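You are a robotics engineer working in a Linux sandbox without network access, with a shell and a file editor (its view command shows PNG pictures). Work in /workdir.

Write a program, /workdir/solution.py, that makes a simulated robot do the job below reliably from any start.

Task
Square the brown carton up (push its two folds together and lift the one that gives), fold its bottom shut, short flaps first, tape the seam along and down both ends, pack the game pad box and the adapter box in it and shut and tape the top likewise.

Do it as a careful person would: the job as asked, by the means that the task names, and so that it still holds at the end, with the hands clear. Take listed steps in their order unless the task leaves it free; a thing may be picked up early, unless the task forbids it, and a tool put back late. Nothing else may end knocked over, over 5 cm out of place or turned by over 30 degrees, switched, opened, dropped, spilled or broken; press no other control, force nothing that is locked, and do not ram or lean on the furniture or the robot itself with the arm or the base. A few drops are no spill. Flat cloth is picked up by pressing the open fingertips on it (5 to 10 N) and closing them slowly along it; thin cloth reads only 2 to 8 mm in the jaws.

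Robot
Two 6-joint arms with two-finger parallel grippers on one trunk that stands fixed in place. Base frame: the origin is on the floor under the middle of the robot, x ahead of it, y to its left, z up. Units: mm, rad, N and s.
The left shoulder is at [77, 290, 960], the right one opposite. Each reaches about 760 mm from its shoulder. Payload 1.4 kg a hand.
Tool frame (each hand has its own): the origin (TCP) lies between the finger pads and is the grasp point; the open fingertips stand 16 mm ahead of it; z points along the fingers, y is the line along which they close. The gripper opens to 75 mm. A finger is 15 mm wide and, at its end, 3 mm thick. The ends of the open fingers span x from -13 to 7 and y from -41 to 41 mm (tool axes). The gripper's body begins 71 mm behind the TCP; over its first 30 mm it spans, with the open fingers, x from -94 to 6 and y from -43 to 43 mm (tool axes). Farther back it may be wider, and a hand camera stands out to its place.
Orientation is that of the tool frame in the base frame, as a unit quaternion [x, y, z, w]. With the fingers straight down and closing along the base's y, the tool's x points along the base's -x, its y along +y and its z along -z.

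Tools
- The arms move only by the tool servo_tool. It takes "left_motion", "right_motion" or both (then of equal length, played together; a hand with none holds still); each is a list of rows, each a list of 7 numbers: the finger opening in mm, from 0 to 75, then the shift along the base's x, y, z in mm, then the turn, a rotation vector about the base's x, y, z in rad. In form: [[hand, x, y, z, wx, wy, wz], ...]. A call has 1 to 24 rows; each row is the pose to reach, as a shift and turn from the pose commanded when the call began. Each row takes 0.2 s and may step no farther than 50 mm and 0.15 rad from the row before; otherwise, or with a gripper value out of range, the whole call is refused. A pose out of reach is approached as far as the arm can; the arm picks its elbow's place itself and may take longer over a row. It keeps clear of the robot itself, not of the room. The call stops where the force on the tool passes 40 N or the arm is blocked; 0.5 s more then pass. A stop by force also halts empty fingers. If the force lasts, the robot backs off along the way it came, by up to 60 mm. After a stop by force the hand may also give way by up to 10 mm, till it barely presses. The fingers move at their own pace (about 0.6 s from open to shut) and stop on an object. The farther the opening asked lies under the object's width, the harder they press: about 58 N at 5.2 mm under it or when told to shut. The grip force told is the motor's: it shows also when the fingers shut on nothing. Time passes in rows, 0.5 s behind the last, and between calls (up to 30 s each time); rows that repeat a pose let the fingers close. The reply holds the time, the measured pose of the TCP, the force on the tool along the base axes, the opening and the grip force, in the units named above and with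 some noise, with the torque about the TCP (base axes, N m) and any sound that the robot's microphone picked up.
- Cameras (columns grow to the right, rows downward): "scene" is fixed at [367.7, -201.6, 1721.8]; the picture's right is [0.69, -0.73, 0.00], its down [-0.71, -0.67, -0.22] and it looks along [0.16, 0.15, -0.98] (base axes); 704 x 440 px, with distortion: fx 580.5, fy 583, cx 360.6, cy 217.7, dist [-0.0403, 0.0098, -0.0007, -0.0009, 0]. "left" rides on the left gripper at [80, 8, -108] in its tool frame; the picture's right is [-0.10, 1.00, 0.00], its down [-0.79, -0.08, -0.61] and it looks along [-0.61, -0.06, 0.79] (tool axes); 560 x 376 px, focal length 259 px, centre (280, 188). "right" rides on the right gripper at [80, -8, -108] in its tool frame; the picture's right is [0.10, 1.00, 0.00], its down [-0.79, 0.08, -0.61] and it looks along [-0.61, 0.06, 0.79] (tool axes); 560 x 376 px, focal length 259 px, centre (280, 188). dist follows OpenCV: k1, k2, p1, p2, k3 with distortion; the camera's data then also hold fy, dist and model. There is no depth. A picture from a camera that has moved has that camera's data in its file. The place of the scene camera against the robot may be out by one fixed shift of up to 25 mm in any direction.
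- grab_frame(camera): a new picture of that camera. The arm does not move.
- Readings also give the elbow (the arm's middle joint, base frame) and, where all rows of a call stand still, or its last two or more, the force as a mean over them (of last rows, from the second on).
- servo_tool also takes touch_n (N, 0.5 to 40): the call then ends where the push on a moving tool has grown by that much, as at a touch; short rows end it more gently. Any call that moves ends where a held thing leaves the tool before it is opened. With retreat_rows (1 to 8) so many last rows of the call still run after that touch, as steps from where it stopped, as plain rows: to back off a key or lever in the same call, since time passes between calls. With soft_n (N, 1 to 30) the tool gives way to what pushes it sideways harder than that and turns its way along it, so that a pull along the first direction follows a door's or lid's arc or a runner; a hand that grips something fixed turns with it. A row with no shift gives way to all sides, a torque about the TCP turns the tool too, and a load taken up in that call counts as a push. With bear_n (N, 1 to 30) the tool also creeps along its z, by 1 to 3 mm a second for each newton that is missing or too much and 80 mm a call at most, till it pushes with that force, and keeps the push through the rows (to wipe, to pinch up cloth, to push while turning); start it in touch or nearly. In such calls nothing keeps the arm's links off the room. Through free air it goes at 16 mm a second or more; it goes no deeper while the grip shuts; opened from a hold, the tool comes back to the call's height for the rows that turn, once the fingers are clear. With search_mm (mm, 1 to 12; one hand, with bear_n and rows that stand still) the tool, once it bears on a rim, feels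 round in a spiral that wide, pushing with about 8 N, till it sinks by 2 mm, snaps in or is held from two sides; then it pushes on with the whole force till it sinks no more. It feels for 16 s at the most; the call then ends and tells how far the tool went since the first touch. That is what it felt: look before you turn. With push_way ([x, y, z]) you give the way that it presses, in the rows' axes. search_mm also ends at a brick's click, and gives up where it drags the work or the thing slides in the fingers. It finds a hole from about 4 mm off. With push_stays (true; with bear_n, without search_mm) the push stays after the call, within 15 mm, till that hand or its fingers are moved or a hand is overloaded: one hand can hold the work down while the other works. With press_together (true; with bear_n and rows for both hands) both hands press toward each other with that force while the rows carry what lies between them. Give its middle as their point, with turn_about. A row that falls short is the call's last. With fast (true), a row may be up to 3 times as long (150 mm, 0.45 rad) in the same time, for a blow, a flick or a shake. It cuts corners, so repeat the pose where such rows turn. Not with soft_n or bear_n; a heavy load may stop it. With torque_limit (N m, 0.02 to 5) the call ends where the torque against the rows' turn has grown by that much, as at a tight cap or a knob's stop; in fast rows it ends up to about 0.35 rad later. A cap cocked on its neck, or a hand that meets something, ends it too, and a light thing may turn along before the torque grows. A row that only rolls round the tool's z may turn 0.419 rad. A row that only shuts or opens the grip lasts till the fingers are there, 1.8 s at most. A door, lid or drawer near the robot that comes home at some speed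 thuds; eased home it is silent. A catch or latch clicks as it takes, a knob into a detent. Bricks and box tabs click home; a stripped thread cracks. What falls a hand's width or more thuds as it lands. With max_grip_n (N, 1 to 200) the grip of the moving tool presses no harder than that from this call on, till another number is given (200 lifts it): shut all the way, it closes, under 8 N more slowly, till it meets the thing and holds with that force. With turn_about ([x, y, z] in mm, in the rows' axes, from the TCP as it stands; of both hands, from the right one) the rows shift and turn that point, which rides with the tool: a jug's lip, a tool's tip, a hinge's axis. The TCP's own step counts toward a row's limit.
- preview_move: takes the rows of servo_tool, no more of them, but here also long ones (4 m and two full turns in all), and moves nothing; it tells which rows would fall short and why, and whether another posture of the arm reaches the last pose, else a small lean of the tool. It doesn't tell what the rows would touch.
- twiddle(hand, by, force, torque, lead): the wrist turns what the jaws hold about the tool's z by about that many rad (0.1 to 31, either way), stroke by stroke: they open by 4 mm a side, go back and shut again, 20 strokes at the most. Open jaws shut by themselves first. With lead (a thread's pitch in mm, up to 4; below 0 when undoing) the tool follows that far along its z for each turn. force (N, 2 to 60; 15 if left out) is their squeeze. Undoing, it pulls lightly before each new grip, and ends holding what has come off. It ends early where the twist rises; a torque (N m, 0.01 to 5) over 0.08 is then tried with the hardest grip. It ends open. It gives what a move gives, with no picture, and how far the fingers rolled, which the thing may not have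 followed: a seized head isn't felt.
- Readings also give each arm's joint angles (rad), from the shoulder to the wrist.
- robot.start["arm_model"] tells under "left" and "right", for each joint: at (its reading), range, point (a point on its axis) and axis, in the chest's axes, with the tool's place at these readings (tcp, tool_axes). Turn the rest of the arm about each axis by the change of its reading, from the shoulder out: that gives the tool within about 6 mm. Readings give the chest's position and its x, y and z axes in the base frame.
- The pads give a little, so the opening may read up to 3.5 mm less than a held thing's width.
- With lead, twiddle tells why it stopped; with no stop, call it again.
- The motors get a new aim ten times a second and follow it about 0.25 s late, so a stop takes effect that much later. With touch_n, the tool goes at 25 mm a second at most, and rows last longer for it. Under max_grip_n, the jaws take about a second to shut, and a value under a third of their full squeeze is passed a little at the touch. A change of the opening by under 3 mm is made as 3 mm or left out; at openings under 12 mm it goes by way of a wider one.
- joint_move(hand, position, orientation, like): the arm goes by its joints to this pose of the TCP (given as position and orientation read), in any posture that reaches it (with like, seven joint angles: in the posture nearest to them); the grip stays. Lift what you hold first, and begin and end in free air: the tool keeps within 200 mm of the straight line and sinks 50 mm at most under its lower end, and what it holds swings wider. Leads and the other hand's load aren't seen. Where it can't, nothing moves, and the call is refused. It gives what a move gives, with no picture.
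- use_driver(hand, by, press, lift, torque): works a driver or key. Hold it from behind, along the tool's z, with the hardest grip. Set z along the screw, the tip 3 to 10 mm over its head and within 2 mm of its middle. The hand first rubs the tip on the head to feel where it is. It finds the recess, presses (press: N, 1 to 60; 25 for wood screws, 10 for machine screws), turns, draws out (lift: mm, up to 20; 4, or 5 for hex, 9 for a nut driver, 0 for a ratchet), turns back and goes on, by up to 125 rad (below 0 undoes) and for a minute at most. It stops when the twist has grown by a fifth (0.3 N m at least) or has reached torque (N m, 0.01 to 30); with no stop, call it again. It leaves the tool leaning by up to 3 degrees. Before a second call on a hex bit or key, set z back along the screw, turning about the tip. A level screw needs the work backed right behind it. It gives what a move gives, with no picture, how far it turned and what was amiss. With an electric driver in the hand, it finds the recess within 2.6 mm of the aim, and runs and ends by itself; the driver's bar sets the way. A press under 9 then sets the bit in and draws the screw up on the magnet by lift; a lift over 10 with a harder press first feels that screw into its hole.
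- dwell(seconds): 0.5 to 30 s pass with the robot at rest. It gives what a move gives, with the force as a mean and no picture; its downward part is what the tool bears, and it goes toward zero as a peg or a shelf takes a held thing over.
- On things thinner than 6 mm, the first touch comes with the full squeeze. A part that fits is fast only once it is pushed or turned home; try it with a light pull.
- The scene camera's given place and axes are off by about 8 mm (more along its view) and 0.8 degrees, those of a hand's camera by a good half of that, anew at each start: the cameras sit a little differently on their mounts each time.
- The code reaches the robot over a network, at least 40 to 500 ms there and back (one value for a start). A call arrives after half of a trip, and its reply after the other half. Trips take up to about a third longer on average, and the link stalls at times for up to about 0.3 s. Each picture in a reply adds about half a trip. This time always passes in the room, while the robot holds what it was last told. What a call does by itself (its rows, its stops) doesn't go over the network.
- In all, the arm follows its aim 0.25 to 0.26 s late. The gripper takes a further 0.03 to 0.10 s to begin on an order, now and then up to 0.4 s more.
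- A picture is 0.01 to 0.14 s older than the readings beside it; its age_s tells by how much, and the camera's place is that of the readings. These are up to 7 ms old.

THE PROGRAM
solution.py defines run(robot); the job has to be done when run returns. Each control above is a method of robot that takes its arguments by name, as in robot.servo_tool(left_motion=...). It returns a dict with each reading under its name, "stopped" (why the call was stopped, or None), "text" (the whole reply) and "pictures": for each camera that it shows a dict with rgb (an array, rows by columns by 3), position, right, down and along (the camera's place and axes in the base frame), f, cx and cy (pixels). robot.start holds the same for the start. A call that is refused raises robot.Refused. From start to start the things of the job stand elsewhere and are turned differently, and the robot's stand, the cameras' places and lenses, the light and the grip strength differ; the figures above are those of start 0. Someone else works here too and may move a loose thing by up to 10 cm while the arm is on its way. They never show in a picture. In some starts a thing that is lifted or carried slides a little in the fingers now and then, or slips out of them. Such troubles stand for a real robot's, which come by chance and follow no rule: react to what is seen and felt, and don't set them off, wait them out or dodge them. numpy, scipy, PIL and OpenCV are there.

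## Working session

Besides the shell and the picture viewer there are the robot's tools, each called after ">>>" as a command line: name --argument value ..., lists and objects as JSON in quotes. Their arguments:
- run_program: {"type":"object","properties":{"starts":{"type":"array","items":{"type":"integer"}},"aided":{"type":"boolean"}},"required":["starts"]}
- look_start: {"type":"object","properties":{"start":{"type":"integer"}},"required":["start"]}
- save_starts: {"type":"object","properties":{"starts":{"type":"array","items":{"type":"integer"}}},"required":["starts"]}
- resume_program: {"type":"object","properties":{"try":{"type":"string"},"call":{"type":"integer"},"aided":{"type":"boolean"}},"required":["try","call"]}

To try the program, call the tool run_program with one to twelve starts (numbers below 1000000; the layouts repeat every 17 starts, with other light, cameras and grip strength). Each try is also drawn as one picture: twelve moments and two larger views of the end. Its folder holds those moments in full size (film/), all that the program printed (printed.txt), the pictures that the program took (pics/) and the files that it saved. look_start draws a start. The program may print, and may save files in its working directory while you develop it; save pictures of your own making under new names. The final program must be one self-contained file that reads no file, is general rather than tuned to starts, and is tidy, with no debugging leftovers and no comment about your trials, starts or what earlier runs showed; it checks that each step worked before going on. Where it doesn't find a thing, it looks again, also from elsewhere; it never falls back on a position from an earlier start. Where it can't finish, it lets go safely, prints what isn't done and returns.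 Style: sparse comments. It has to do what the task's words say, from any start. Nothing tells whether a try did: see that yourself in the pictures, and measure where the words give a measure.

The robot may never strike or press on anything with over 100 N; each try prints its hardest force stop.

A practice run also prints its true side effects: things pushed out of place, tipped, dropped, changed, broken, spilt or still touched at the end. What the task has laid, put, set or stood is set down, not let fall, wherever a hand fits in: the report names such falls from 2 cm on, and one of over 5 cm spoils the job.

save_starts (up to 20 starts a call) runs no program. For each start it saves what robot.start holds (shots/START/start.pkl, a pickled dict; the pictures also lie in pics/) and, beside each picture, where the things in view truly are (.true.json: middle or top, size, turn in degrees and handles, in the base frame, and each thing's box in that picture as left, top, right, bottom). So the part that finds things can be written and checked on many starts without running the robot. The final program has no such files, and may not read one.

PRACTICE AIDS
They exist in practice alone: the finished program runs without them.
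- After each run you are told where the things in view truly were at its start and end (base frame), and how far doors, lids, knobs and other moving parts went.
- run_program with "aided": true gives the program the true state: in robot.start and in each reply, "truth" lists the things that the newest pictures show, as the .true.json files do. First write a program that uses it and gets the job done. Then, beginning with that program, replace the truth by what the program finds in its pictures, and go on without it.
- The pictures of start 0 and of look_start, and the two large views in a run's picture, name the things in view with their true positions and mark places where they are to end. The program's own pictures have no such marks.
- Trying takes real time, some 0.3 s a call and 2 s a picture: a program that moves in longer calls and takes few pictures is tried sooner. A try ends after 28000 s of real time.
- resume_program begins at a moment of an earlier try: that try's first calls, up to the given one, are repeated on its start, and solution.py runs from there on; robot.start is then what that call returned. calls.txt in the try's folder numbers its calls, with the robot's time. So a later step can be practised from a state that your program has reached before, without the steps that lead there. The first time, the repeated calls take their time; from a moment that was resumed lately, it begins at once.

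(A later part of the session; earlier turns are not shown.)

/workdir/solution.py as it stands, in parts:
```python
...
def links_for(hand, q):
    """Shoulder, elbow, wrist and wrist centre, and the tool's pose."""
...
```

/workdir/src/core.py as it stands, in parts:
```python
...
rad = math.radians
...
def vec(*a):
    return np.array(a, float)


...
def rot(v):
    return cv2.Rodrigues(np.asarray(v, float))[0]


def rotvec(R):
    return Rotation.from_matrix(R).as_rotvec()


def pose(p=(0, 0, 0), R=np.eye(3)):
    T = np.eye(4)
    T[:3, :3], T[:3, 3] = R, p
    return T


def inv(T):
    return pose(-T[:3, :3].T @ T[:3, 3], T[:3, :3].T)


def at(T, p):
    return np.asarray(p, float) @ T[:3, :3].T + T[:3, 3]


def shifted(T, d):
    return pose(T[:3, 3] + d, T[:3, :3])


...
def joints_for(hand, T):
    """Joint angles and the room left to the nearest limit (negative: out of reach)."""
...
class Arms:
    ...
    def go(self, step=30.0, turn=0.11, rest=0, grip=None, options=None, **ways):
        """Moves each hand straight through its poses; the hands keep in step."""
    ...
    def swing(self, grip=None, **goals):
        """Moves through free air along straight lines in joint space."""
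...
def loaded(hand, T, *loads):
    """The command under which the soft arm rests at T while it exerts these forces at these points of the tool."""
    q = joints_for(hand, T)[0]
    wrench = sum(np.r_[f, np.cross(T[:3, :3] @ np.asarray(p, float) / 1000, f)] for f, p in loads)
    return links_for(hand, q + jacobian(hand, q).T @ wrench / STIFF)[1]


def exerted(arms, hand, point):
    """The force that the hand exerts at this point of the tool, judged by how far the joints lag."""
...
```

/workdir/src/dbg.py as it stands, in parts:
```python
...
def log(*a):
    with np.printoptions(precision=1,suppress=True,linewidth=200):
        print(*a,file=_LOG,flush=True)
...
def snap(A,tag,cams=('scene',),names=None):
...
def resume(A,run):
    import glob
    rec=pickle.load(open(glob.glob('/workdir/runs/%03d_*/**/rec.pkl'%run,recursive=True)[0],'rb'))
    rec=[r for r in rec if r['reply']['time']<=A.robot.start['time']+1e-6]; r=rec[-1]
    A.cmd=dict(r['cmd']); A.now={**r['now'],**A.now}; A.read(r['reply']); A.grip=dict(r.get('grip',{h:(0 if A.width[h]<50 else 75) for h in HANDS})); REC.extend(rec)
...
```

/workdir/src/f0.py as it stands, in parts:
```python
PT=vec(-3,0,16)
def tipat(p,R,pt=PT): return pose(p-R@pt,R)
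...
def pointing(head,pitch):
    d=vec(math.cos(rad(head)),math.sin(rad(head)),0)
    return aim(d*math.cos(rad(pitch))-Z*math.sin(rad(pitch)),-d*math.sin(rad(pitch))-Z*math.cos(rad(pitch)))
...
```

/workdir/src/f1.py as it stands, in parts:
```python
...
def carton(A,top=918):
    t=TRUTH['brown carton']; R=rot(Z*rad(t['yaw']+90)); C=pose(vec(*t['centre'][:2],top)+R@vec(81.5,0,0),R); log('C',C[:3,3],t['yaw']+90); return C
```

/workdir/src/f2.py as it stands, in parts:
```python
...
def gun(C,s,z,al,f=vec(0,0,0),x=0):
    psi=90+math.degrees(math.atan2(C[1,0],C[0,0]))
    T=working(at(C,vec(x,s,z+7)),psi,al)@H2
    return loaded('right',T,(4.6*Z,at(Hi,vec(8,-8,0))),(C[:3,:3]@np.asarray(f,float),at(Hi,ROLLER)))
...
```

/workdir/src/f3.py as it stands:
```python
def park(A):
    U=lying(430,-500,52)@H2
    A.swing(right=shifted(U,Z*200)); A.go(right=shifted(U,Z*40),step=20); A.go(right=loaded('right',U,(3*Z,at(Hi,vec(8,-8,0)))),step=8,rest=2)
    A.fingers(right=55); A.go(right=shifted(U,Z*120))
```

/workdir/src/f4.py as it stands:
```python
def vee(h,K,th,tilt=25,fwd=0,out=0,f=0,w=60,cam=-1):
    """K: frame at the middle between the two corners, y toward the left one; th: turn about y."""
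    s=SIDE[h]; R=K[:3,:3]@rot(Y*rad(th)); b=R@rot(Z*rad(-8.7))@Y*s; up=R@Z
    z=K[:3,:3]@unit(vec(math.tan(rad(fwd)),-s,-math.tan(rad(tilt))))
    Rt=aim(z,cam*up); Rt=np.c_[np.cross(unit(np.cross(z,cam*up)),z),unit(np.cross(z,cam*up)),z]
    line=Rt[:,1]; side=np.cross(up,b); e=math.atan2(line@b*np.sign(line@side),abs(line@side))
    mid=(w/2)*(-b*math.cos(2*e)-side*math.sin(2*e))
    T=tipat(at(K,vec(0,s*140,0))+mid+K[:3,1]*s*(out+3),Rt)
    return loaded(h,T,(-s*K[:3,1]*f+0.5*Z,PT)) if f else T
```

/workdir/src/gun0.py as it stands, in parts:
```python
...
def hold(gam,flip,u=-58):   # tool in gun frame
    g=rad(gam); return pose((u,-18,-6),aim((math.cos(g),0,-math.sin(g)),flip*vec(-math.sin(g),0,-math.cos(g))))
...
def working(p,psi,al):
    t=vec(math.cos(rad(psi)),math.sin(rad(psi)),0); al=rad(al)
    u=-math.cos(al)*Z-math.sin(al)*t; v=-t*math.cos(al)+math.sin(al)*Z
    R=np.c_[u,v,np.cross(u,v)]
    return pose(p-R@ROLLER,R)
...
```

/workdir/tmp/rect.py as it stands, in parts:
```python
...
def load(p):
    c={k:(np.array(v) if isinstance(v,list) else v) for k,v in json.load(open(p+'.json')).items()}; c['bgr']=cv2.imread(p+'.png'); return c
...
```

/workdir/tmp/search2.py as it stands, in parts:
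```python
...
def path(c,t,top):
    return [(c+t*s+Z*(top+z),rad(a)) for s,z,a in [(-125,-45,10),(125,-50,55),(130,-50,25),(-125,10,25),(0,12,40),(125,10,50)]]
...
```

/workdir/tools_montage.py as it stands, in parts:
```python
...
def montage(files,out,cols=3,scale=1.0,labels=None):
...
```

```bash
cd /workdir; for f in e12 e13 e14 e15 e16 e17 e18 vis0; do echo "#### $f"; cat src/$f.py; done; cat tmp/s4.py; cat dry.py; cat tmp/clear.py; cat show.py
```

```text
#### e12
def run(robot):
    A=Arms(robot); resume(A,32); snap(A,'s'); C=carton(A)
    R=Flap(C@pose((0,-35,0)),'right',-X,80,4,0,([18,70],[76,66]))
    A.go(right=[shifted(A.cmd['right'],Z*60),R.pose(45,55,20)],step=15)
    A.go(step=7,right=[R.pose(55,55,0,1),R.pose(70,55,0,4),R.pose(90,55,0,9)],rest=2); snap(A,'pin'); log(R.read(A)); C=carton(A)
    A.swing(left=straddle(C,dz=75,x=15),grip={'left':75})
    A.go(step=7,left=[straddle(C,dz=50,x=15),straddle(C,dz=25,x=12,f=3),straddle(C,dz=5,x=6,f=6),straddle(C,f=10)],rest=2); snap(A,'down'); log(at(inv(C),at(A.now['left'],PT)))
    A.go(left=straddle(C,f=16),rest=2)
    A.go(step=10,right=[R.pose(90,55,0,0),R.pose(90,55,50)]); snap(A,'hold'); log(at(inv(C),at(A.now['left'],PT)))
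    if TRUTH['brown carton front bottom flap']['now']<80 or TRUTH['brown carton back bottom flap']['now']<80: return
    C=carton(A)
    A.swing(right=tipat(vec(380,-330,1000),pointing(20,50)))
    fetch(A)
    A.swing(right=gun(C,-190,40,20)); grep(A,C,'ready'); snap(A,'ready',('scene','left','right'))
#### e13
def allt(A):
    for t in A.reply.get('truth',[]):
        if 'tape' in t['name']: log({k:v for k,v in t.items() if k not in('box',)})
def run(robot):
    A=Arms(robot); resume(A,33); snap(A,'s'); C=carton(A)
    A.go(right=[gun(C,-150,0,15),gun(C,-140,-50,15)],step=15); grep(A,C,'low')
    A.go(right=gun(C,-125,-50,15,(0,6,0)),step=6,rest=3); grep(A,C,'wall'); snap(A,'wall',('scene','left'))
    A.go(right=gun(C,-125,-25,15,(0,6,2)),step=5); grep(A,C,'w2')
    A.go(right=gun(C,-125,0,20,(0,6,2)),step=5); grep(A,C,'w3'); snap(A,'w3',('scene','left'))
    A.go(right=[gun(C,-121.5,8.5,25,(0,5,-4)),gun(C,-113,12,30,(0,2,-7)),gun(C,-90,12,38,(0,2,-8))],step=5); grep(A,C,'top'); snap(A,'top',('scene','left'))
    A.go(right=gun(C,-50,12,38,(0,2,-8)),step=8); grep(A,C,'top2'); r=snap(A,'top2',('scene','left'))
    log([t['name'] for t in r['truth']])
#### e14
def run(robot):
    A=Arms(robot); resume(A,34); snap(A,'s'); C=carton(A)
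    A.go(right=gun(C,-85,12,33,(0,1,-9),x=-12),step=8)
    A.go(left=[straddle(C,t=90,dz=0,x=10),straddle(C,dz=10,t=150,x=40),straddle(C,dz=10,t=180,x=120)],step=12); grep(A,C,'off'); snap(A,'off',('scene','left'))
    A.swing(left=look(vec(520,150,990),at(C,vec(0,20,-10)))); snap(A,'view',('left',))
    for s in (-30,20,70,105):
        A.go(right=gun(C,s,12,38,(0,2,-9),x=-12),step=8); grep(A,C,'top%d'%s); snap(A,'top%d'%s,('left',)); C=carton(A)
    snap(A,'end')
#### e15
def pin(C,f=0,dz=0,x=58,t=-25,pitch=30):
    return loaded('left',C@tipat(vec(x,t,4+9+dz),pointing(-143,pitch)),(-Z*f,PT))
def run(robot):
    A=Arms(robot); resume(A,36); snap(A,'s'); C=carton(A)
    A.go(left=shifted(A.cmd['left'],vec(20,20,50))); A.swing(left=pin(C,dz=30,x=90),grip={'left':0})
    A.go(left=[pin(C,dz=10),pin(C,dz=-4,f=12)],step=8,rest=2); snap(A,'pin',('scene','left')); grep(A,C,'pin')
    g=lambda s,z,al,f:gun(C,s,z,al,f,x=-10)
    A.go(right=g(95,12,38,(0,0,-8)),step=8); grep(A,C,'t95')
    A.go(right=[g(113,12,40,(0,0,-6)),g(121.5,8.5,42,(0,-3,-4)),g(125,0,44,(0,-4,-2))],step=4); grep(A,C,'edge'); snap(A,'edge',('scene','left'))
    A.go(right=g(125,-25,44,(0,-4,-2)),step=5); grep(A,C,'w25'); snap(A,'w25')
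    A.go(right=g(125,-55,44,(0,-4,-2)),step=5); grep(A,C,'w55'); snap(A,'w55')
    for al in (34,26,18,10):
        A.go(right=g(125,-55,al,(0,-4,-1)),turn=0.04); grep(A,C,'al%d'%al)
    snap(A,'cut')
    A.go(right=g(165,-45,15,(0,0,0)),step=6); grep(A,C,'away'); snap(A,'away')
    A.go(right=g(165,40,15,(0,0,0)),step=10); grep(A,C,'up'); snap(A,'up')
#### e16
def pin(C,f=0,dz=0,x=58,t=-25,pitch=30):
    return loaded('left',C@tipat(vec(x,t,4+9+dz),pointing(-143,pitch)),(-Z*f,PT))
def run(robot):
    A=Arms(robot); resume(A,38); snap(A,'s'); C=carton(A)
    g=lambda s,z,al,f:gun(C,s,z,al,f,x=-3)
    A.heard=[]
    done=False
    for al,f in ((60,3),(60,4),(49,5),(49,6)):
        for z in (-10,-38):
            A.go(right=g(119,z,al,(0,-f,-1 if z<-20 else 0)),step=5); grep(A,C,'al%d f%.1f w%d'%(al,f,z)); done|='rip' in A.heard
        if done: break
    A.go(right=g(119,-65,al,(0,-f,-1)),step=5); grep(A,C,'w65')
    for al in (44,38,32,20):
        A.go(right=g(121,-65,al,(0,-3.5,-1)),turn=0.04); grep(A,C,'al%d'%al)
        if 'snap' in A.reply['text']: break
    A.go(right=g(165,-45,25,(0,0,0)),step=6); grep(A,C,'away')
    A.go(right=g(165,60,25,(0,0,0)),step=10)
    A.go(right=gun(C,60,110,20)); A.go(right=gun(C,-190,110,20))
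    A.go(left=shifted(A.cmd['left'],vec(0,40,90)))
    A.swing(left=tipat(at(C,vec(0,165,30)),pointing(-45,50)),grip={'left':75}); snap(A,'ends',('left','scene'))
#### e17
def run(robot):
    A=Arms(robot); resume(A,38); snap(A,'s'); C=carton(A)
    A.go(right=gun(C,60,110,20)); A.go(right=gun(C,-190,110,20)); park(A)
    A.go(left=shifted(A.cmd['left'],vec(0,40,110)))
    A.swing(left=tipat(at(C,vec(0,165,30)),pointing(-45,50)),right=tipat(at(C,vec(-10,-150,20)),pointing(100,70)),grip={'left':75,'right':75}); snap(A,'ends',('left','right','scene'),G)
#### e18
def run(robot):
    A=Arms(robot); resume(A,39); snap(A,'s'); C=carton(A)
    A.swing(left=tipat(vec(330,200,1000),pointing(-30,70)),right=tipat(at(C,vec(0,-20,70)),pointing(30,90)),grip={'right':0})
    for name,R,pt,w,d in (('closed',pointing(30,90),PT,0,vec(40,0,0)),('open',pointing(30,90),PT,60,vec(-40,0,0)),('p60',pointing(30,60),PT,0,vec(0,40,0)),('pad',pointing(30,90)@rot(X*rad(20)),vec(-3,-30,16),60,vec(0,-40,0))):
        if at(tipat(vec(0,0,0),R,pt),pt*vec(1,-1,1))[2]<-1: pt=pt*vec(1,-1,1)
        P=lambda dz,f,o=0*X:loaded('right',tipat(at(C,vec(-10,0,7+dz)+o),R,pt),(-Z*f,pt))
        A.go(right=P(25,0),grip={'right':w},rest=2); A.go(right=P(0,10),step=5); log(name,exerted(A,'right',pt)@C[:3,:3],at(inv(C),at(A.now['right'],pt)))
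        for k in (0.5,1,1.4):
            A.go(right=P(0,10,d*k),step=5); log('  ',exerted(A,'right',pt)@C[:3,:3],at(inv(C),at(A.now['right'],pt)))
        A.go(right=shifted(A.now['right'],Z*25),step=8); C0=C; snap(A,name); C=carton(A); log('moved',at(inv(C0),C[:3,3]))
#### vis0
import numpy as np, cv2
def project(cam,P):
    d=np.asarray(P,float)-cam['position']
    x,y=d@cam['right']/(d@cam['along']),d@cam['down']/(d@cam['along'])
    if 'dist' in cam:
        k1,k2,p1,p2,k3=cam['dist']; r2=x*x+y*y; s=1+r2*(k1+r2*(k2+r2*k3))
        x,y=x*s+2*p1*x*y+p2*(r2+2*x*x),y*s+p1*(r2+2*y*y)+2*p2*x*y
    return np.stack([cam['f']*x+cam['cx'],cam.get('fy',cam['f'])*y+cam['cy']],-1)
from lib import *
np.set_printoptions(precision=0,suppress=True)
K=pose((400,-90,850),rot(Z*rad(-10)))
for th in (0,45,90,135,180):
    Cc=pose(K[:3,3],K[:3,:3]@rot(Y*rad(th))@rot(Z*rad(36.3)))
    print(th,[at(inv(Cc),at(vee(h,K,th),vec(-3,y,16))) for h in HANDS for y in (-30,30)])
"""Dry run of solution.py on a perfect mock robot: shows reach problems. usage: dry.py [run [call]]"""
import sys,os,glob,pickle,numpy as np
from scipy.spatial.transform import Rotation as Ro
os.makedirs('/workdir/tmp/dry',exist_ok=True); os.chdir('/workdir/tmp/dry'); open('log.txt','w'); sys.path.insert(0,'/workdir')
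import solution as S
sys.path.insert(0,'/workdir/tmp'); from clear import clearance
TR=[dict(name='brown carton front bottom flap',now=90),dict(name='brown carton back bottom flap',now=90),dict(name='red tape gun',centre=[430,-500,769],yaw=52),dict(name='brown carton',centre=[325,-154,871],yaw=-46,tilt=90)]
class Mock:
    class Refused(Exception): pass
    def __init__(s):
        s.start=pickle.load(open('/workdir/shots/15/start.pkl','rb')); s.pics=s.start['pictures']; s.n=0
        s.T={h:S.pose(s.start[h+'_position'],Ro.from_quat(s.start[h+'_orientation']).as_matrix()) for h in S.HANDS}; s.w={h:75 for h in S.HANDS}; s.t=0
        if len(sys.argv)>1:
            d=glob.glob('/workdir/runs/%03d_*'%int(sys.argv[1]))[0]; L=open(d+'/calls.txt').read().split('\n')[:-1]
            s.t=float(L[int(sys.argv[2])-1 if len(sys.argv)>2 else -1].split()[1])+0.06
            r=[r for r in pickle.load(open(d+'/rec.pkl','rb')) if r['reply']['time']<=s.t][-1]; s.T=dict(r['cmd']); s.start=s.reply()
    def reply(s):
        r=dict(time=round(s.t,1),stopped=None,text='',pictures=s.pics,truth=TR)
        for h in S.HANDS:
            r.update({h+'_position':s.T[h][:3,3],h+'_orientation':Ro.from_matrix(s.T[h][:3,:3]).as_quat(),h+'_contact_force':[0,0,0],h+'_torque':[0,0,0],h+'_grip_width':s.w[h],h+'_joint angles':np.insert(S.joints_for(h,s.T[h])[0],2,0)})
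        return r
    def servo_tool(s,**k):
        s.n+=1; tr={}
        for h in S.HANDS:
            rows=k.get(h+'_motion')
            if rows is None: continue
            Ts=[S.pose(s.T[h][:3,3]+r[1:4],S.rot(r[4:])@s.T[h][:3,:3]) for r in rows]
            m=[S.joints_for(h,T)[1] for T in Ts]; i=int(np.argmin(m))
            g=[S.gap(a,b) for a,b in zip([s.T[h]]+Ts,Ts)]
            if max(a for a,b in g)>50 or max(b for a,b in g)>.15: print('call',s.n,h,'STEP',np.max(g,0))
            if m[i]<0.08:
                f=sys._getframe(); names=[]
                while f:
                    if f.f_code.co_filename.endswith('solution.py'): names.append('%s:%d'%(f.f_code.co_name,f.f_lineno))
                    f=f.f_back
                print('call',s.n,h,'margin %.2f row %d/%d'%(m[i],i+1,len(m)),Ts[i][:3,3].round(),S.joints_for(h,Ts[i])[0].round(2),names[-2:])
            s.T[h]=Ts[-1]; s.w[h]=rows[-1][0]; tr[h]=Ts
        n=len(next(iter(tr.values()))); c=min((clearance(S,*[tr[h][i] if h in tr else s.T[h] for h in S.HANDS])[0],i) for i in range(n))
        if c[0][0]<55: print('call',s.n,'CLEAR',c,n)
        s.t+=0.5+0.2*len(k.get('left_motion') or k['right_motion']); return s.reply()
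    def grab_frame(s,**k): return s.reply()
    def dwell(s,seconds): s.t+=seconds; return s.reply()
m=Mock(); S.run(m); print('dry run done: %d calls, t=%.0f'%(m.n,m.t))
import numpy as np
def segd(p,q,r,s):
    t=np.linspace(0,1,13)[:,None]; A=p+(q-p)*t; d=s-r
    u=np.clip((A-r)@d/max(d@d,1e-9),0,1)[:,None]
    return np.linalg.norm(A-(r+d*u),axis=1).min()
def caps(S,h,T):
    q=S.joints_for(h,T)[0]; P,U=S.links_for(h,q); k=S.SIDE[h]; a=lambda *p:S.at(U,S.vec(*p))
    return dict(upper=(P[0],P[1],45),fore=(P[1],P[2],40),wrist=(P[2],P[3],40),body=(P[3],a(-44,0,-85),42),rail=(a(-44,-45,-85),a(-44,45,-85),25),fing=(a(-30,0,-70),a(-3,0,10),18),cam=(a(0,0,-120),a(80,8*k,-108),18))
def clearance(S,L,R,n=1):
    a,b=caps(S,'left',L),caps(S,'right',R)
    o=sorted((round(segd(u[0],u[1],v[0],v[1])-u[2]-v[2]),i,j) for i,u in a.items() for j,v in b.items())
    return o[:n]
import sys,glob,os
from tools_montage import montage
d=sorted(glob.glob('runs/*'),key=lambda s:int(s.split('/')[1].split('_')[0]))[-1] if len(sys.argv)<2 or sys.argv[1]=='-' else glob.glob('runs/%03d_*'%int(sys.argv[1]))[0]
cols=int(sys.argv[2]) if len(sys.argv)>2 else 4
sc=float(sys.argv[3]) if len(sys.argv)>3 else 0.6
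pat=sys.argv[4:] or ['']
fs=sorted(f for f in glob.glob(d+'/**/s[0-9]*.jpg',recursive=True) if any(p in os.path.basename(f) for p in pat))
print(d,len(fs))
if fs: montage(fs,'tmp/a.png',cols,sc,[os.path.basename(f)[:-4] for f in fs])
for f in glob.glob(d+'/**/log.txt',recursive=True):
    if not os.environ.get('Q'): print(open(f).read())
print("last call:",open(d+"/calls.txt").read().split("\n")[-2])
```

View /workdir/start0/pics/000_scene.png

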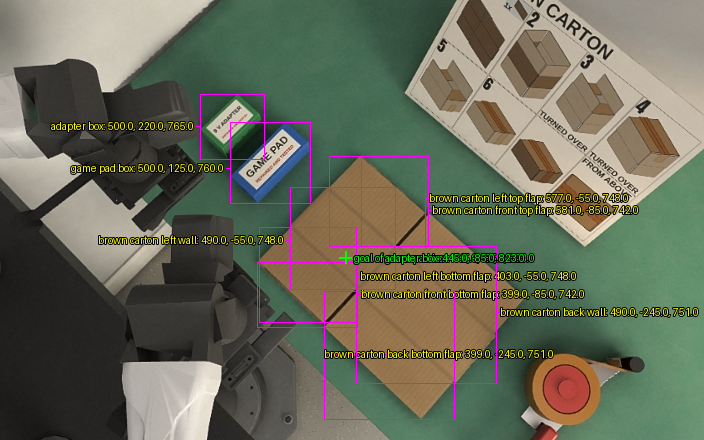

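```bash
cd /workdir; cat > tmp/tab.py <<'E'
import json,glob,pickle,numpy as np
for s in range(17):
    st=pickle.load(open(f'/workdir/shots/{s}/start.pkl','rb'))
    T={}
    for f in glob.glob(f'/workdir/shots/{s}/pics/*.true.json'):
        d=json.load(open(f)); d=d if isinstance(d,list) else d.get('things',d)
        for t in d: T[t['name']]=t
    o=[]
    for n in T:
        if 'flap' in n or 'wall' in n: continue
        t=T[n]; o.append((n.split()[-2][:4]+n.split()[-1][:4] if ' ' in n else n,[round(v) for v in t.get('centre',t.get('top'))][:2],t.get('yaw')))
    c=st['pictures']['scene']
    print(s,sorted(o),'cam',np.round(c['position']).astype(int).tolist())
print(json.dumps(T['red tape gun'])); print([ (n,t.get('size')) for n,t in T.items()])
E
python3 tmp/tab.py; cat tools_montage.py
```

```text
0 [('adapbox', [500, 220], -90.0), ('browcart', [490, -85], -90.0), ('cartinsi', [445, -85], -90.0), ('padbox', [500, 125], -90.0)] cam [368, -202, 1722]
1 [('adapbox', [533, 203], -94.0), ('cartinsi', [437, -74], -104.0), ('padbox', [502, 101], -109.0)] cam [320, -22, 1698]
2 [('adapbox', [331, 220], -74.0), ('browcart', [281, -117], -57.0), ('cartinsi', [243, -141], -57.0), ('leaflet', [708, -180], -73.0), ('padbox', [389, 94], -101.0), ('tapegun', [332, -498], 5.0)] cam [-108, -110, 2051]
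3 [('adapbox', [456, 256], -78.0), ('browcart', [425, -120], -74.0), ('cartinsi', [382, -132], -74.0), ('padbox', [461, 101], -97.0), ('tapegun', [442, -482], 13.0)] cam [330, -207, 1734]
4 [('adapbox', [480, 257], -70.0), ('cartinsi', [501, -59], -125.0), ('padbox', [502, 145], -100.0)] cam [350, 164, 1689]
5 [('adapbox', [364, 284], -97.0), ('browcart', [394, -104], -111.0), ('cartinsi', [353, -88], -111.0), ('padbox', [360, 179], -94.0), ('tapegun', [388, -487], 17.0)] cam [101, 38, 1696]
6 [('adapbox', [450, 220], -90.0), ('cartinsi', [433, -74], -102.0), ('padbox', [450, 125], -90.0)] cam [298, 113, 1692]
7 [('adapbox', [536, 241], -113.0), ('browcart', [472, -162], -74.0), ('cartinsi', [429, -174], -74.0), ('padbox', [472, 99], -86.0)] cam [398, 54, 1724]
8 [('adapbox', [449, 257], -82.0), ('cartinsi', [362, -3], -104.0), ('padbox', [450, 175], -90.0)] cam [302, -292, 1692]
9 [('adapbox', [466, 243], -80.0), ('browcart', [410, -25], -99.0), ('cartinsi', [366, -18], -99.0), ('padbox', [435, 152], -93.0)] cam [283, -40, 1761]
10 [('adapbox', [413, 302], -92.0), ('browcart', [428, -19], -100.0), ('cartinsi', [384, -12], -100.0), ('padbox', [473, 203], -90.0)] cam [305, 319, 1651]
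11 [('adapbox', [440, 219], -79.0), ('browcart', [440, -67], -92.0), ('cartinsi', [396, -66], -92.0), ('padbox', [469, 110], -77.0), ('tapegun', [436, -518], -21.0)] cam [285, -296, 1694]
12 [('adapbox', [393, 307], -97.0), ('browcart', [410, -13], -101.0), ('cartinsi', [366, -5], -101.0), ('padbox', [417, 156], -94.0), ('tapegun', [383, -457], 15.0)] cam [226, -217, 1710]
13 [('adapbox', [473, 278], -94.0), ('browcart', [447, -14], -74.0), ('cartinsi', [404, -27], -74.0), ('padbox', [410, 184], -104.0)] cam [350, -261, 1694]
14 [('adapbox', [450, 220], -90.0), ('browcart', [440, -85], -90.0), ('cartinsi', [395, -85], -90.0), ('padbox', [450, 125], -90.0)] cam [270, 194, 1689]
15 [('adapbox', [450, 220], -90.0), ('browcart', [440, -85], -90.0), ('cartinsi', [395, -85], -90.0), ('padbox', [450, 125], -90.0), ('tapegun', [460, -494], 0.0)] cam [298, -133, 1717]
16 [('adapbox', [450, 220], -90.0), ('browcart', [440, -85], -90.0), ('cartinsi', [395, -85], -90.0), ('padbox', [450, 125], -90.0)] cam [205, -849, 1752]
import sys
from PIL import Image, ImageDraw
def montage(files,out,cols=3,scale=1.0,labels=None):
    ims=[Image.open(f).convert('RGB') if isinstance(f,str) else Image.fromarray(f) for f in files]
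    w=max(i.width for i in ims);h=max(i.height for i in ims)
    w=int(w*scale);h=int(h*scale)
    rows=(len(ims)+cols-1)//cols
    M=Image.new('RGB',(w*cols,h*rows))
    for k,i in enumerate(ims):
        i=i.resize((int(i.width*scale),int(i.height*scale)),Image.LANCZOS)
        d=ImageDraw.Draw(i); d.text((3,3),labels[k] if labels else (files[k][-28:] if isinstance(files[k],str) else str(k)),fill=(255,255,0))
        M.paste(i,((k%cols)*w,(k//cols)*h))
    M.save(out)
if __name__=='__main__':
    montage(sys.argv[4:],sys.argv[1],int(sys.argv[2]),float(sys.argv[3]))Traceback (most recent call last):
  File "/workdir/tmp/tab.py", line 14, in <module>
    print(json.dumps(T['red tape gun'])); print([ (n,t.get('size')) for n,t in T.items()])
                     ~^^^^^^^^^^^^^^^^
KeyError: 'red tape gun'
```

```bash
cd /workdir; python3 - <<'E'
from tools_montage import montage
import glob
fs=[glob.glob(f'shots/{s}/pics/*scene.png')[0] for s in range(15)]
montage(fs,'tmp/a.png',4,0.62,[str(s) for s in range(15)])
E
```

```text
(no output)
```

View /workdir/tmp/a.png

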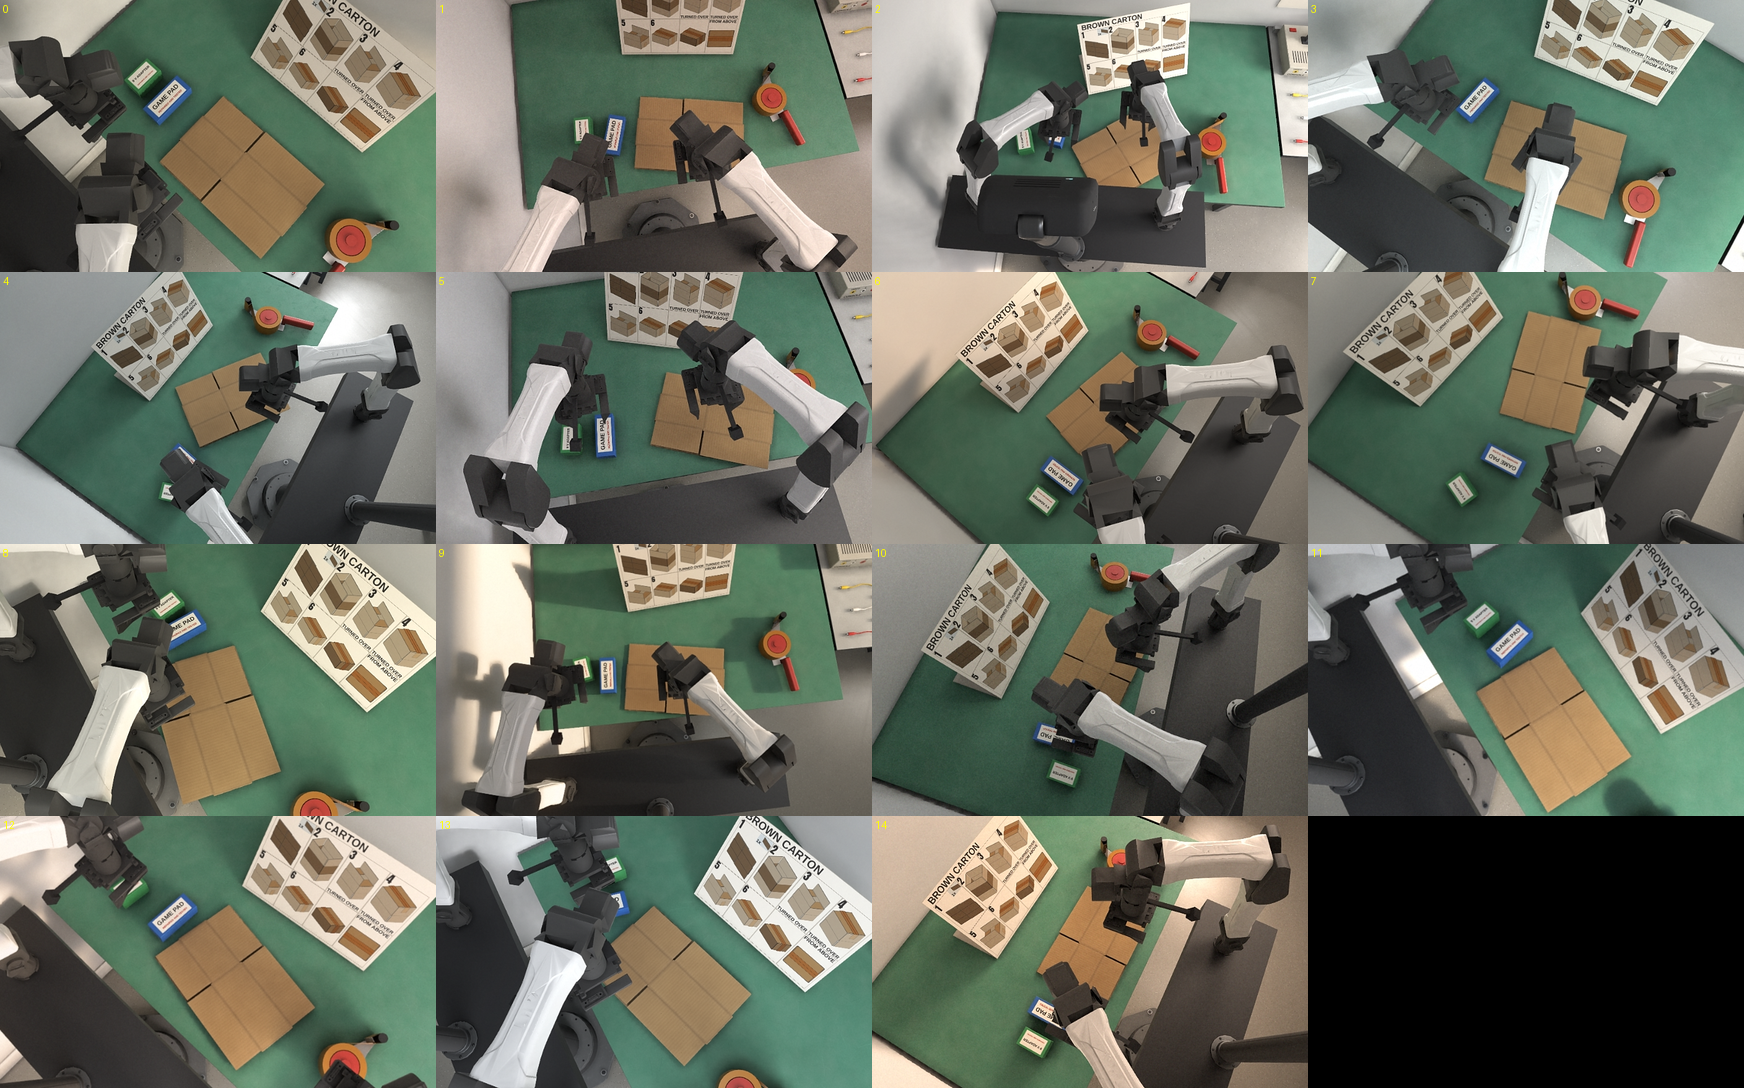

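```bash
cd /workdir; cat > src/e18.py <<'E'
def run(robot):
    A=Arms(robot); resume(A,39); snap(A,'s'); C=carton(A)
    A.swing(left=tipat(vec(400,450,1000),pointing(20,60)),right=tipat(at(C,vec(0,-20,50)),pointing(30,65)),grip={'right':0})
    for name,R,pt,w,d in (('closed',pointing(30,76),PT,0,vec(0,40,0)),('open',pointing(30,76),PT,60,vec(0,-40,0)),('pad',pointing(30,76)@rot(X*rad(15)),vec(-3,-30,16),60,vec(0,40,0))):
        if at(tipat(vec(0,0,0),R,pt),pt*vec(1,-1,1))[2]<-1: pt=pt*vec(1,-1,1)
        P=lambda dz,f,o=0*X:loaded('right',tipat(at(C,vec(-10,0,7+dz)+o),R,pt),(-Z*f,pt))
        A.go(right=P(25,0),grip={'right':w},rest=2); A.go(right=P(0,10),step=5); log(name,exerted(A,'right',pt)@C[:3,:3],at(inv(C),at(A.now['right'],pt)))
        for k in (0.5,1,1.4):
            A.go(right=P(0,10,d*k),step=5); log('  ',exerted(A,'right',pt)@C[:3,:3],at(inv(C),at(A.now['right'],pt)))
        A.go(right=shifted(A.now['right'],Z*25),step=8); C0=C; snap(A,name); C=carton(A); log('moved',at(inv(C0),C[:3,3]))
    if not hasattr(robot,'preview_move'): return
    A.swing(right=gun(pose((420,-100,918),rot(Z*rad(30))),60,60,38))
    rng=np.random.default_rng(0); out=[]
    for i in range(400):
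        Cc=pose((rng.uniform(340,450),rng.uniform(-200,-40),rng.choice([918,838])),rot(Z*rad(rng.uniform(15,55))))
        psi=90+math.degrees(math.atan2(Cc[1,0],Cc[0,0]))
        T=working(at(Cc,vec(0,125,rng.uniform(-60,10))),psi,rng.uniform(40,62))@hold(rng.uniform(60,88),-1)
        if joints_for('right',T)[1]<0.05: continue
        B=A.cmd['right']
        r=robot.preview_move(right_motion=[[0,*map(float,T[:3,3]-B[:3,3]),*map(float,rotvec(T[:3,:3]@B[:3,:3].T))]])
        out.append((T,r['text']))
        if len(out)>=120: break
    pickle.dump(out,open('prev.pkl','wb'))
E
./mk.sh src/core.py src/dbg.py src/gun0.py src/f0.py src/f1.py src/f2.py src/f3.py src/f4.py src/e18.py; python3 dry.py 39 205
```

```text
dry run done: 19 calls, t=368
```

>>> resume_program --try "039_start15" --call 205 --aided true

```text
start 15: the program ran to its end; ended at 381 s after 144 calls; force stops 0; side effects: none; picture: runs/045_start15/film.png
truly, at the start (base frame, mm): brown carton middle [440.0, -85.0, 742.0], turned -90.0 degrees; game pad box middle [450.0, 125.0, 760.0], turned -90.0 degrees; brown carton inside top [395.0, -85.0, 823.0], turned -90.0 degrees; adapter box middle [450.0, 220.0, 765.0], turned -90.0 degrees; red tape gun middle [460.0, -494.0, 769.0], turned 0.0 degrees; brown carton right bottom flap middle [353.0, -275.0, 745.0], turned to -0.0 degrees (shut 90.0, open 0.0); brown carton back bottom flap middle [349.0, -245.0, 751.0], turned to 0.0 degrees (shut 90.0, open 0.0); brown carton left bottom flap middle [353.0, -55.0, 748.0], turned to 0.0 degrees (shut 90.0, open 0.0); brown carton left wall middle [440.0, -55.0, 748.0], turned to 2.0 degrees (shut 90.0, open 0.0); brown carton front bottom flap middle [349.0, -85.0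, 742.0], turned to 0.0 degrees (shut 90.0, open 0.0); brown carton back wall middle [440.0, -245.0, 751.0], turned to 178.0 degrees (shut 90.0, open 0.0); brown carton left top flap middle [527.0, -55.0, 748.0], turned to 0.0 degrees (shut 90.0, open 0.0); brown carton front top flap middle [531.0, -85.0, 742.0], turned to 0.0 degrees (shut 90.0, open 0.0); brown carton back top flap middle [531.0, -245.0, 751.0], turned to 0.0 degrees (shut 90.0, open 0.0)
truly, at the end (base frame, mm): brown carton middle [304.0, -129.0, 871.0], turned -46.0 degrees; game pad box middle [450.0, 125.0, 760.0], turned -90.0 degrees; brown carton inside top [362.0, -72.0, 916.0], turned -46.0 degrees; adapter box middle [450.0, 220.0, 765.0], turned -90.0 degrees; brown carton left bottom flap middle [313.0, -24.0, 918.0], turned to 90.3 degrees (shut 90.0, open 0.0); brown carton back bottom flap middle [396.0, -48.0, 922.0], turned to 90.3 degrees (shut 90.0, open 0.0); brown carton front bottom flap middle [333.0, -101.0, 922.0], turned to 90.3 degrees (shut 90.0, open 0.0); brown carton right bottom flap middle [415.0, -124.0, 917.0], turned to 91.9 degrees (shut 90.0, open 0.0); brown carton back wall middle [425.0, -19.0, 871.0], turned to 92.2 degrees (shut 90.0, open 0.0); brown carton right wall middle [442.0, -154.0, 871.0], turned to 87.8 degrees (shut 90.0, open 0.0)
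truly, parts that move: brown carton right bottom flap turns from 90 (shut) to 0 (open) degrees: -0 at the start, -0 to 92 on the way, 91.9 at the end; brown carton back bottom flap turns from 90 (shut) to 0 (open) degrees: 0 at the start, 0 to 90.3 on the way, 90.3 at the end; brown carton left bottom flap turns from 90 (shut) to 0 (open) degrees: 0 at the start, 0 to 90.4 on the way, 90.3 at the end; brown carton left wall turns from 90 (shut) to 0 (open) degrees: 2 at the start, 2 to 87.8 on the way, 87.8 at the end; brown carton front bottom flap turns from 90 (shut) to 0 (open) degrees: 0 at the start, 0 to 90.3 on the way, 90.3 at the end; brown carton back wall turns from 90 (shut) to 0 (open) degrees: 178 at the start, 92.2 to 178 on the way, 92.2 at the end; brown carton left top flap turns from 90 (shut) to 0 (open) degrees: 0 at the start, 0 to 0 on the way, 0 at the end; brown carton front top flap turns from 90 (shut) to 0 (open) degrees: 0 at the start, 0 to 0 on the way, 0 at the end
```

```bash
cd /workdir; python3 show.py - 4 0.6; cat > tmp/p1.py <<'E'
import pickle,sys,collections,re
sys.path.insert(0,'/workdir'); import os; os.chdir('/workdir/tmp/dry')
from solution import *
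import glob
o=pickle.load(open(glob.glob('/workdir/runs/045*/**/prev.pkl',recursive=True)[0],'rb'))
print(collections.Counter(re.sub(r'[-\d.]+','#',t)[:200] for T,t in o).most_common(6))
rows=[]
for T,t in o:
    P,U=links_for('right',joints_for('right',T)[0])
    rows.append((round(P[3][0]),round(P[3][1]),round(P[3][2]),P[2].round().tolist(),'body' in t))
for r in sorted(rows)[:60]: print(r)
E
python3 tmp/p1.py
```

```text
runs/045_start15 4
   s bB=90.3 fB=90.3 lB=90.3 lW=87.8 rB=92 rW=87.8 ncarton[329, -157, 871] y-43.0 t90
C [384.6 -97.4 918. ] 47.0
   TEXT ['the left forearm leant on something, up to 13 N']
   TEXT ['the left forearm leant on something, up to 14 N']
   TEXT ['the left forearm leant on something, up to 13 N']
closed [  1.   -0.3 -10.9] [-17.7   2.8   6.8]
   TEXT ['the left forearm leant on something, up to 12 N']
   [  1.1   2.5 -10.4] [-17.4   4.7   7.2]
   TEXT ['the left forearm leant on something, up to 12 N']
   [  0.6   3.3 -10. ] [-13.6  20.3   7.5]
   TEXT ['the left forearm leant on something, up to 12 N']
   [  0.4   3.1 -10.1] [-12.6  37.8   7.7]
   TEXT ['the left forearm leant on something, up to 13 N']
   closed bB=90.3 fB=90.3 lB=90.3 lW=87.8 rB=92 rW=87.8 ncarton[301, -129, 871] y-45.0 t90
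C [358.6 -71.4 918. ] 45.0
moved [ 1.3 36.7  0. ]
   TEXT ['the left forearm leant on something, up to 13 N']
   TEXT ['the left forearm leant on something, up to 13 N']
open [  1.   -0.2 -11.1] [-18.7   2.1   7.1]
   TEXT ['the left forearm leant on something, up to 13 N']
   [  1.   -2.7 -11.7] [-19.1  -0.5   8.2]
   TEXT ['the left forearm leant on something, up to 12 N']
   [  0.8  -2.2 -11.5] [-18.8 -23.9   7.7]
   TEXT ['the left forearm leant on something, up to 12 N']
   [  0.9  -2.7 -11.7] [-18.5 -37.3   7.9]
   TEXT ['the left forearm leant on something, up to 13 N']
   open bB=90.3 fB=90.3 lB=90.3 lW=87.8 rB=92 rW=87.8 ncarton[328, -155, 871] y-45.0 t90
C [385.6 -97.4 918. ] 45.0
moved [  0.7 -37.5   0. ]
   TEXT ['the left forearm leant on something, up to 12 N']
   TEXT ['the left forearm leant on something, up to 12 N']
pad [  0.9  -0.6 -11.1] [-17.3   3.3   7.2]
   TEXT ['the left forearm leant on something, up to 11 N']
   [  0.8   2.2 -10.2] [-16.9   6.    7.9]
   TEXT ['the left forearm leant on something, up to 11 N']
   [ 0.4  3.  -9.9] [-14.4  22.6   7.9]
   TEXT ['the left forearm leant on something, up to 12 N']
   [  0.3   3.1 -10. ] [-13.2  37.8   8.3]
   TEXT ['the left forearm leant on something, up to 13 N']
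   pad bB=90.3 fB=90.3 lB=90.3 lW=87.8 rB=91.9 rW=87.8 ncarton[304, -129, 871] y-46.0 t90
C [362.6 -72.4 918. ] 44.0
moved [ 1.4 33.9  0. ]
   TEXT ['the left forearm leant on something, up to 13 N']

last call: 349 380.8 s preview_move
[('every row is in reach', 112), ("right hand would fall short: row # (row #: the arm would meet the robot's body; short by # mm and # rad; no clear posture reaches the last pose from here; it does with the tool turned by [#, #, #] rad", 6), ('right hand would fall short: row # (row #: the arm would meet the other arm; short by # mm and # rad; no clear posture reaches the last pose from here; it does with the tool turned by [#, #, #] rad ab', 2)]
(-16, 59, 1067, [-5.0, 5.0, 1117.0], True)
(-12, 95, 1073, [-2.0, 39.0, 1121.0], True)
(9, -61, 1123, [20.0, -114.0, 1174.0], True)
(12, -22, 963, [24.0, -93.0, 980.0], True)
(12, -15, 1105, [22.0, -75.0, 1148.0], True)
(14, 16, 1041, [23.0, -50.0, 1072.0], False)
(19, 7, 1035, [28.0, -66.0, 1040.0], False)
(26, 11, 1038, [34.0, -59.0, 1059.0], False)
(29, 30, 1098, [36.0, -41.0, 1118.0], False)
(30, -18, 1080, [37.0, -80.0, 1119.0], False)
(30, 22, 1032, [36.0, -44.0, 1065.0], False)
(35, 16, 980, [40.0, -57.0, 991.0], False)
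(38, 12, 1027, [41.0, -42.0, 1076.0], False)
(39, -31, 1038, [44.0, -94.0, 1076.0], False)
(41, 117, 1024, [43.0, 73.0, 1084.0], False)
(42, 78, 1016, [45.0, 10.0, 1044.0], False)
(45, -41, 961, [50.0, -114.0, 970.0], False)
(45, 33, 1148, [47.0, -24.0, 1195.0], False)
(46, -3, 1083, [49.0, -66.0, 1122.0], False)
(48, -69, 1118, [51.0, -134.0, 1153.0], False)
(48, 135, 975, [49.0, 108.0, 1044.0], False)
(49, 178, 973, [50.0, 111.0, 1004.0], True)
(52, 12, 1084, [54.0, -48.0, 1128.0], False)
(53, 37, 1112, [54.0, -35.0, 1131.0], False)
(54, 47, 950, [55.0, -25.0, 964.0], False)
(62, -109, 1054, [61.0, -175.0, 1087.0], False)
(63, 98, 1098, [63.0, 25.0, 1108.0], False)
(65, 30, 1036, [64.0, -44.0, 1038.0], False)
(66, 178, 1013, [65.0, 127.0, 1067.0], False)
(67, 6, 1067, [66.0, -66.0, 1084.0], False)
(69, -60, 997, [66.0, -131.0, 1020.0], False)
(70, -6, 1038, [67.0, -76.0, 1063.0], False)
(70, 22, 1085, [68.0, -49.0, 1106.0], False)
(72, 25, 1076, [69.0, -48.0, 1084.0], False)
(73, -16, 955, [70.0, -89.0, 959.0], False)
(74, 119, 1089, [72.0, 46.0, 1095.0], False)
(75, 172, 1052, [73.0, 122.0, 1106.0], False)
(79, -12, 971, [74.0, -85.0, 976.0], False)
(79, 53, 1032, [76.0, -15.0, 1061.0], False)
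(79, 94, 980, [77.0, 45.0, 1035.0], False)
(81, 56, 1062, [77.0, -10.0, 1095.0], False)
(81, 61, 1001, [77.0, 4.0, 1048.0], False)
(82, 47, 1053, [77.0, -26.0, 1065.0], False)
(83, 113, 982, [79.0, 39.0, 985.0], False)
(84, 198, 982, [82.0, 140.0, 1029.0], False)
(86, -14, 1027, [79.0, -86.0, 1041.0], False)
(89, -28, 1082, [81.0, -101.0, 1091.0], False)
(89, 131, 1073, [86.0, 89.0, 1133.0], False)
(91, 183, 1055, [86.0, 118.0, 1091.0], False)
(93, 29, 1088, [86.0, -40.0, 1115.0], False)
(94, 48, 1041, [88.0, -14.0, 1082.0], False)
(95, -73, 1094, [84.0, -145.0, 1106.0], False)
(96, 90, 1141, [91.0, 31.0, 1185.0], False)
(97, 29, 1088, [89.0, -45.0, 1091.0], False)
(98, -46, 1092, [88.0, -114.0, 1118.0], False)
(98, 36, 995, [90.0, -37.0, 1005.0], False)
(99, 139, 971, [92.0, 66.0, 981.0], False)
(102, 110, 1053, [95.0, 41.0, 1077.0], False)
(103, -24, 1011, [91.0, -96.0, 1022.0], False)
(104, 175, 1066, [99.0, 128.0, 1124.0], False)
```

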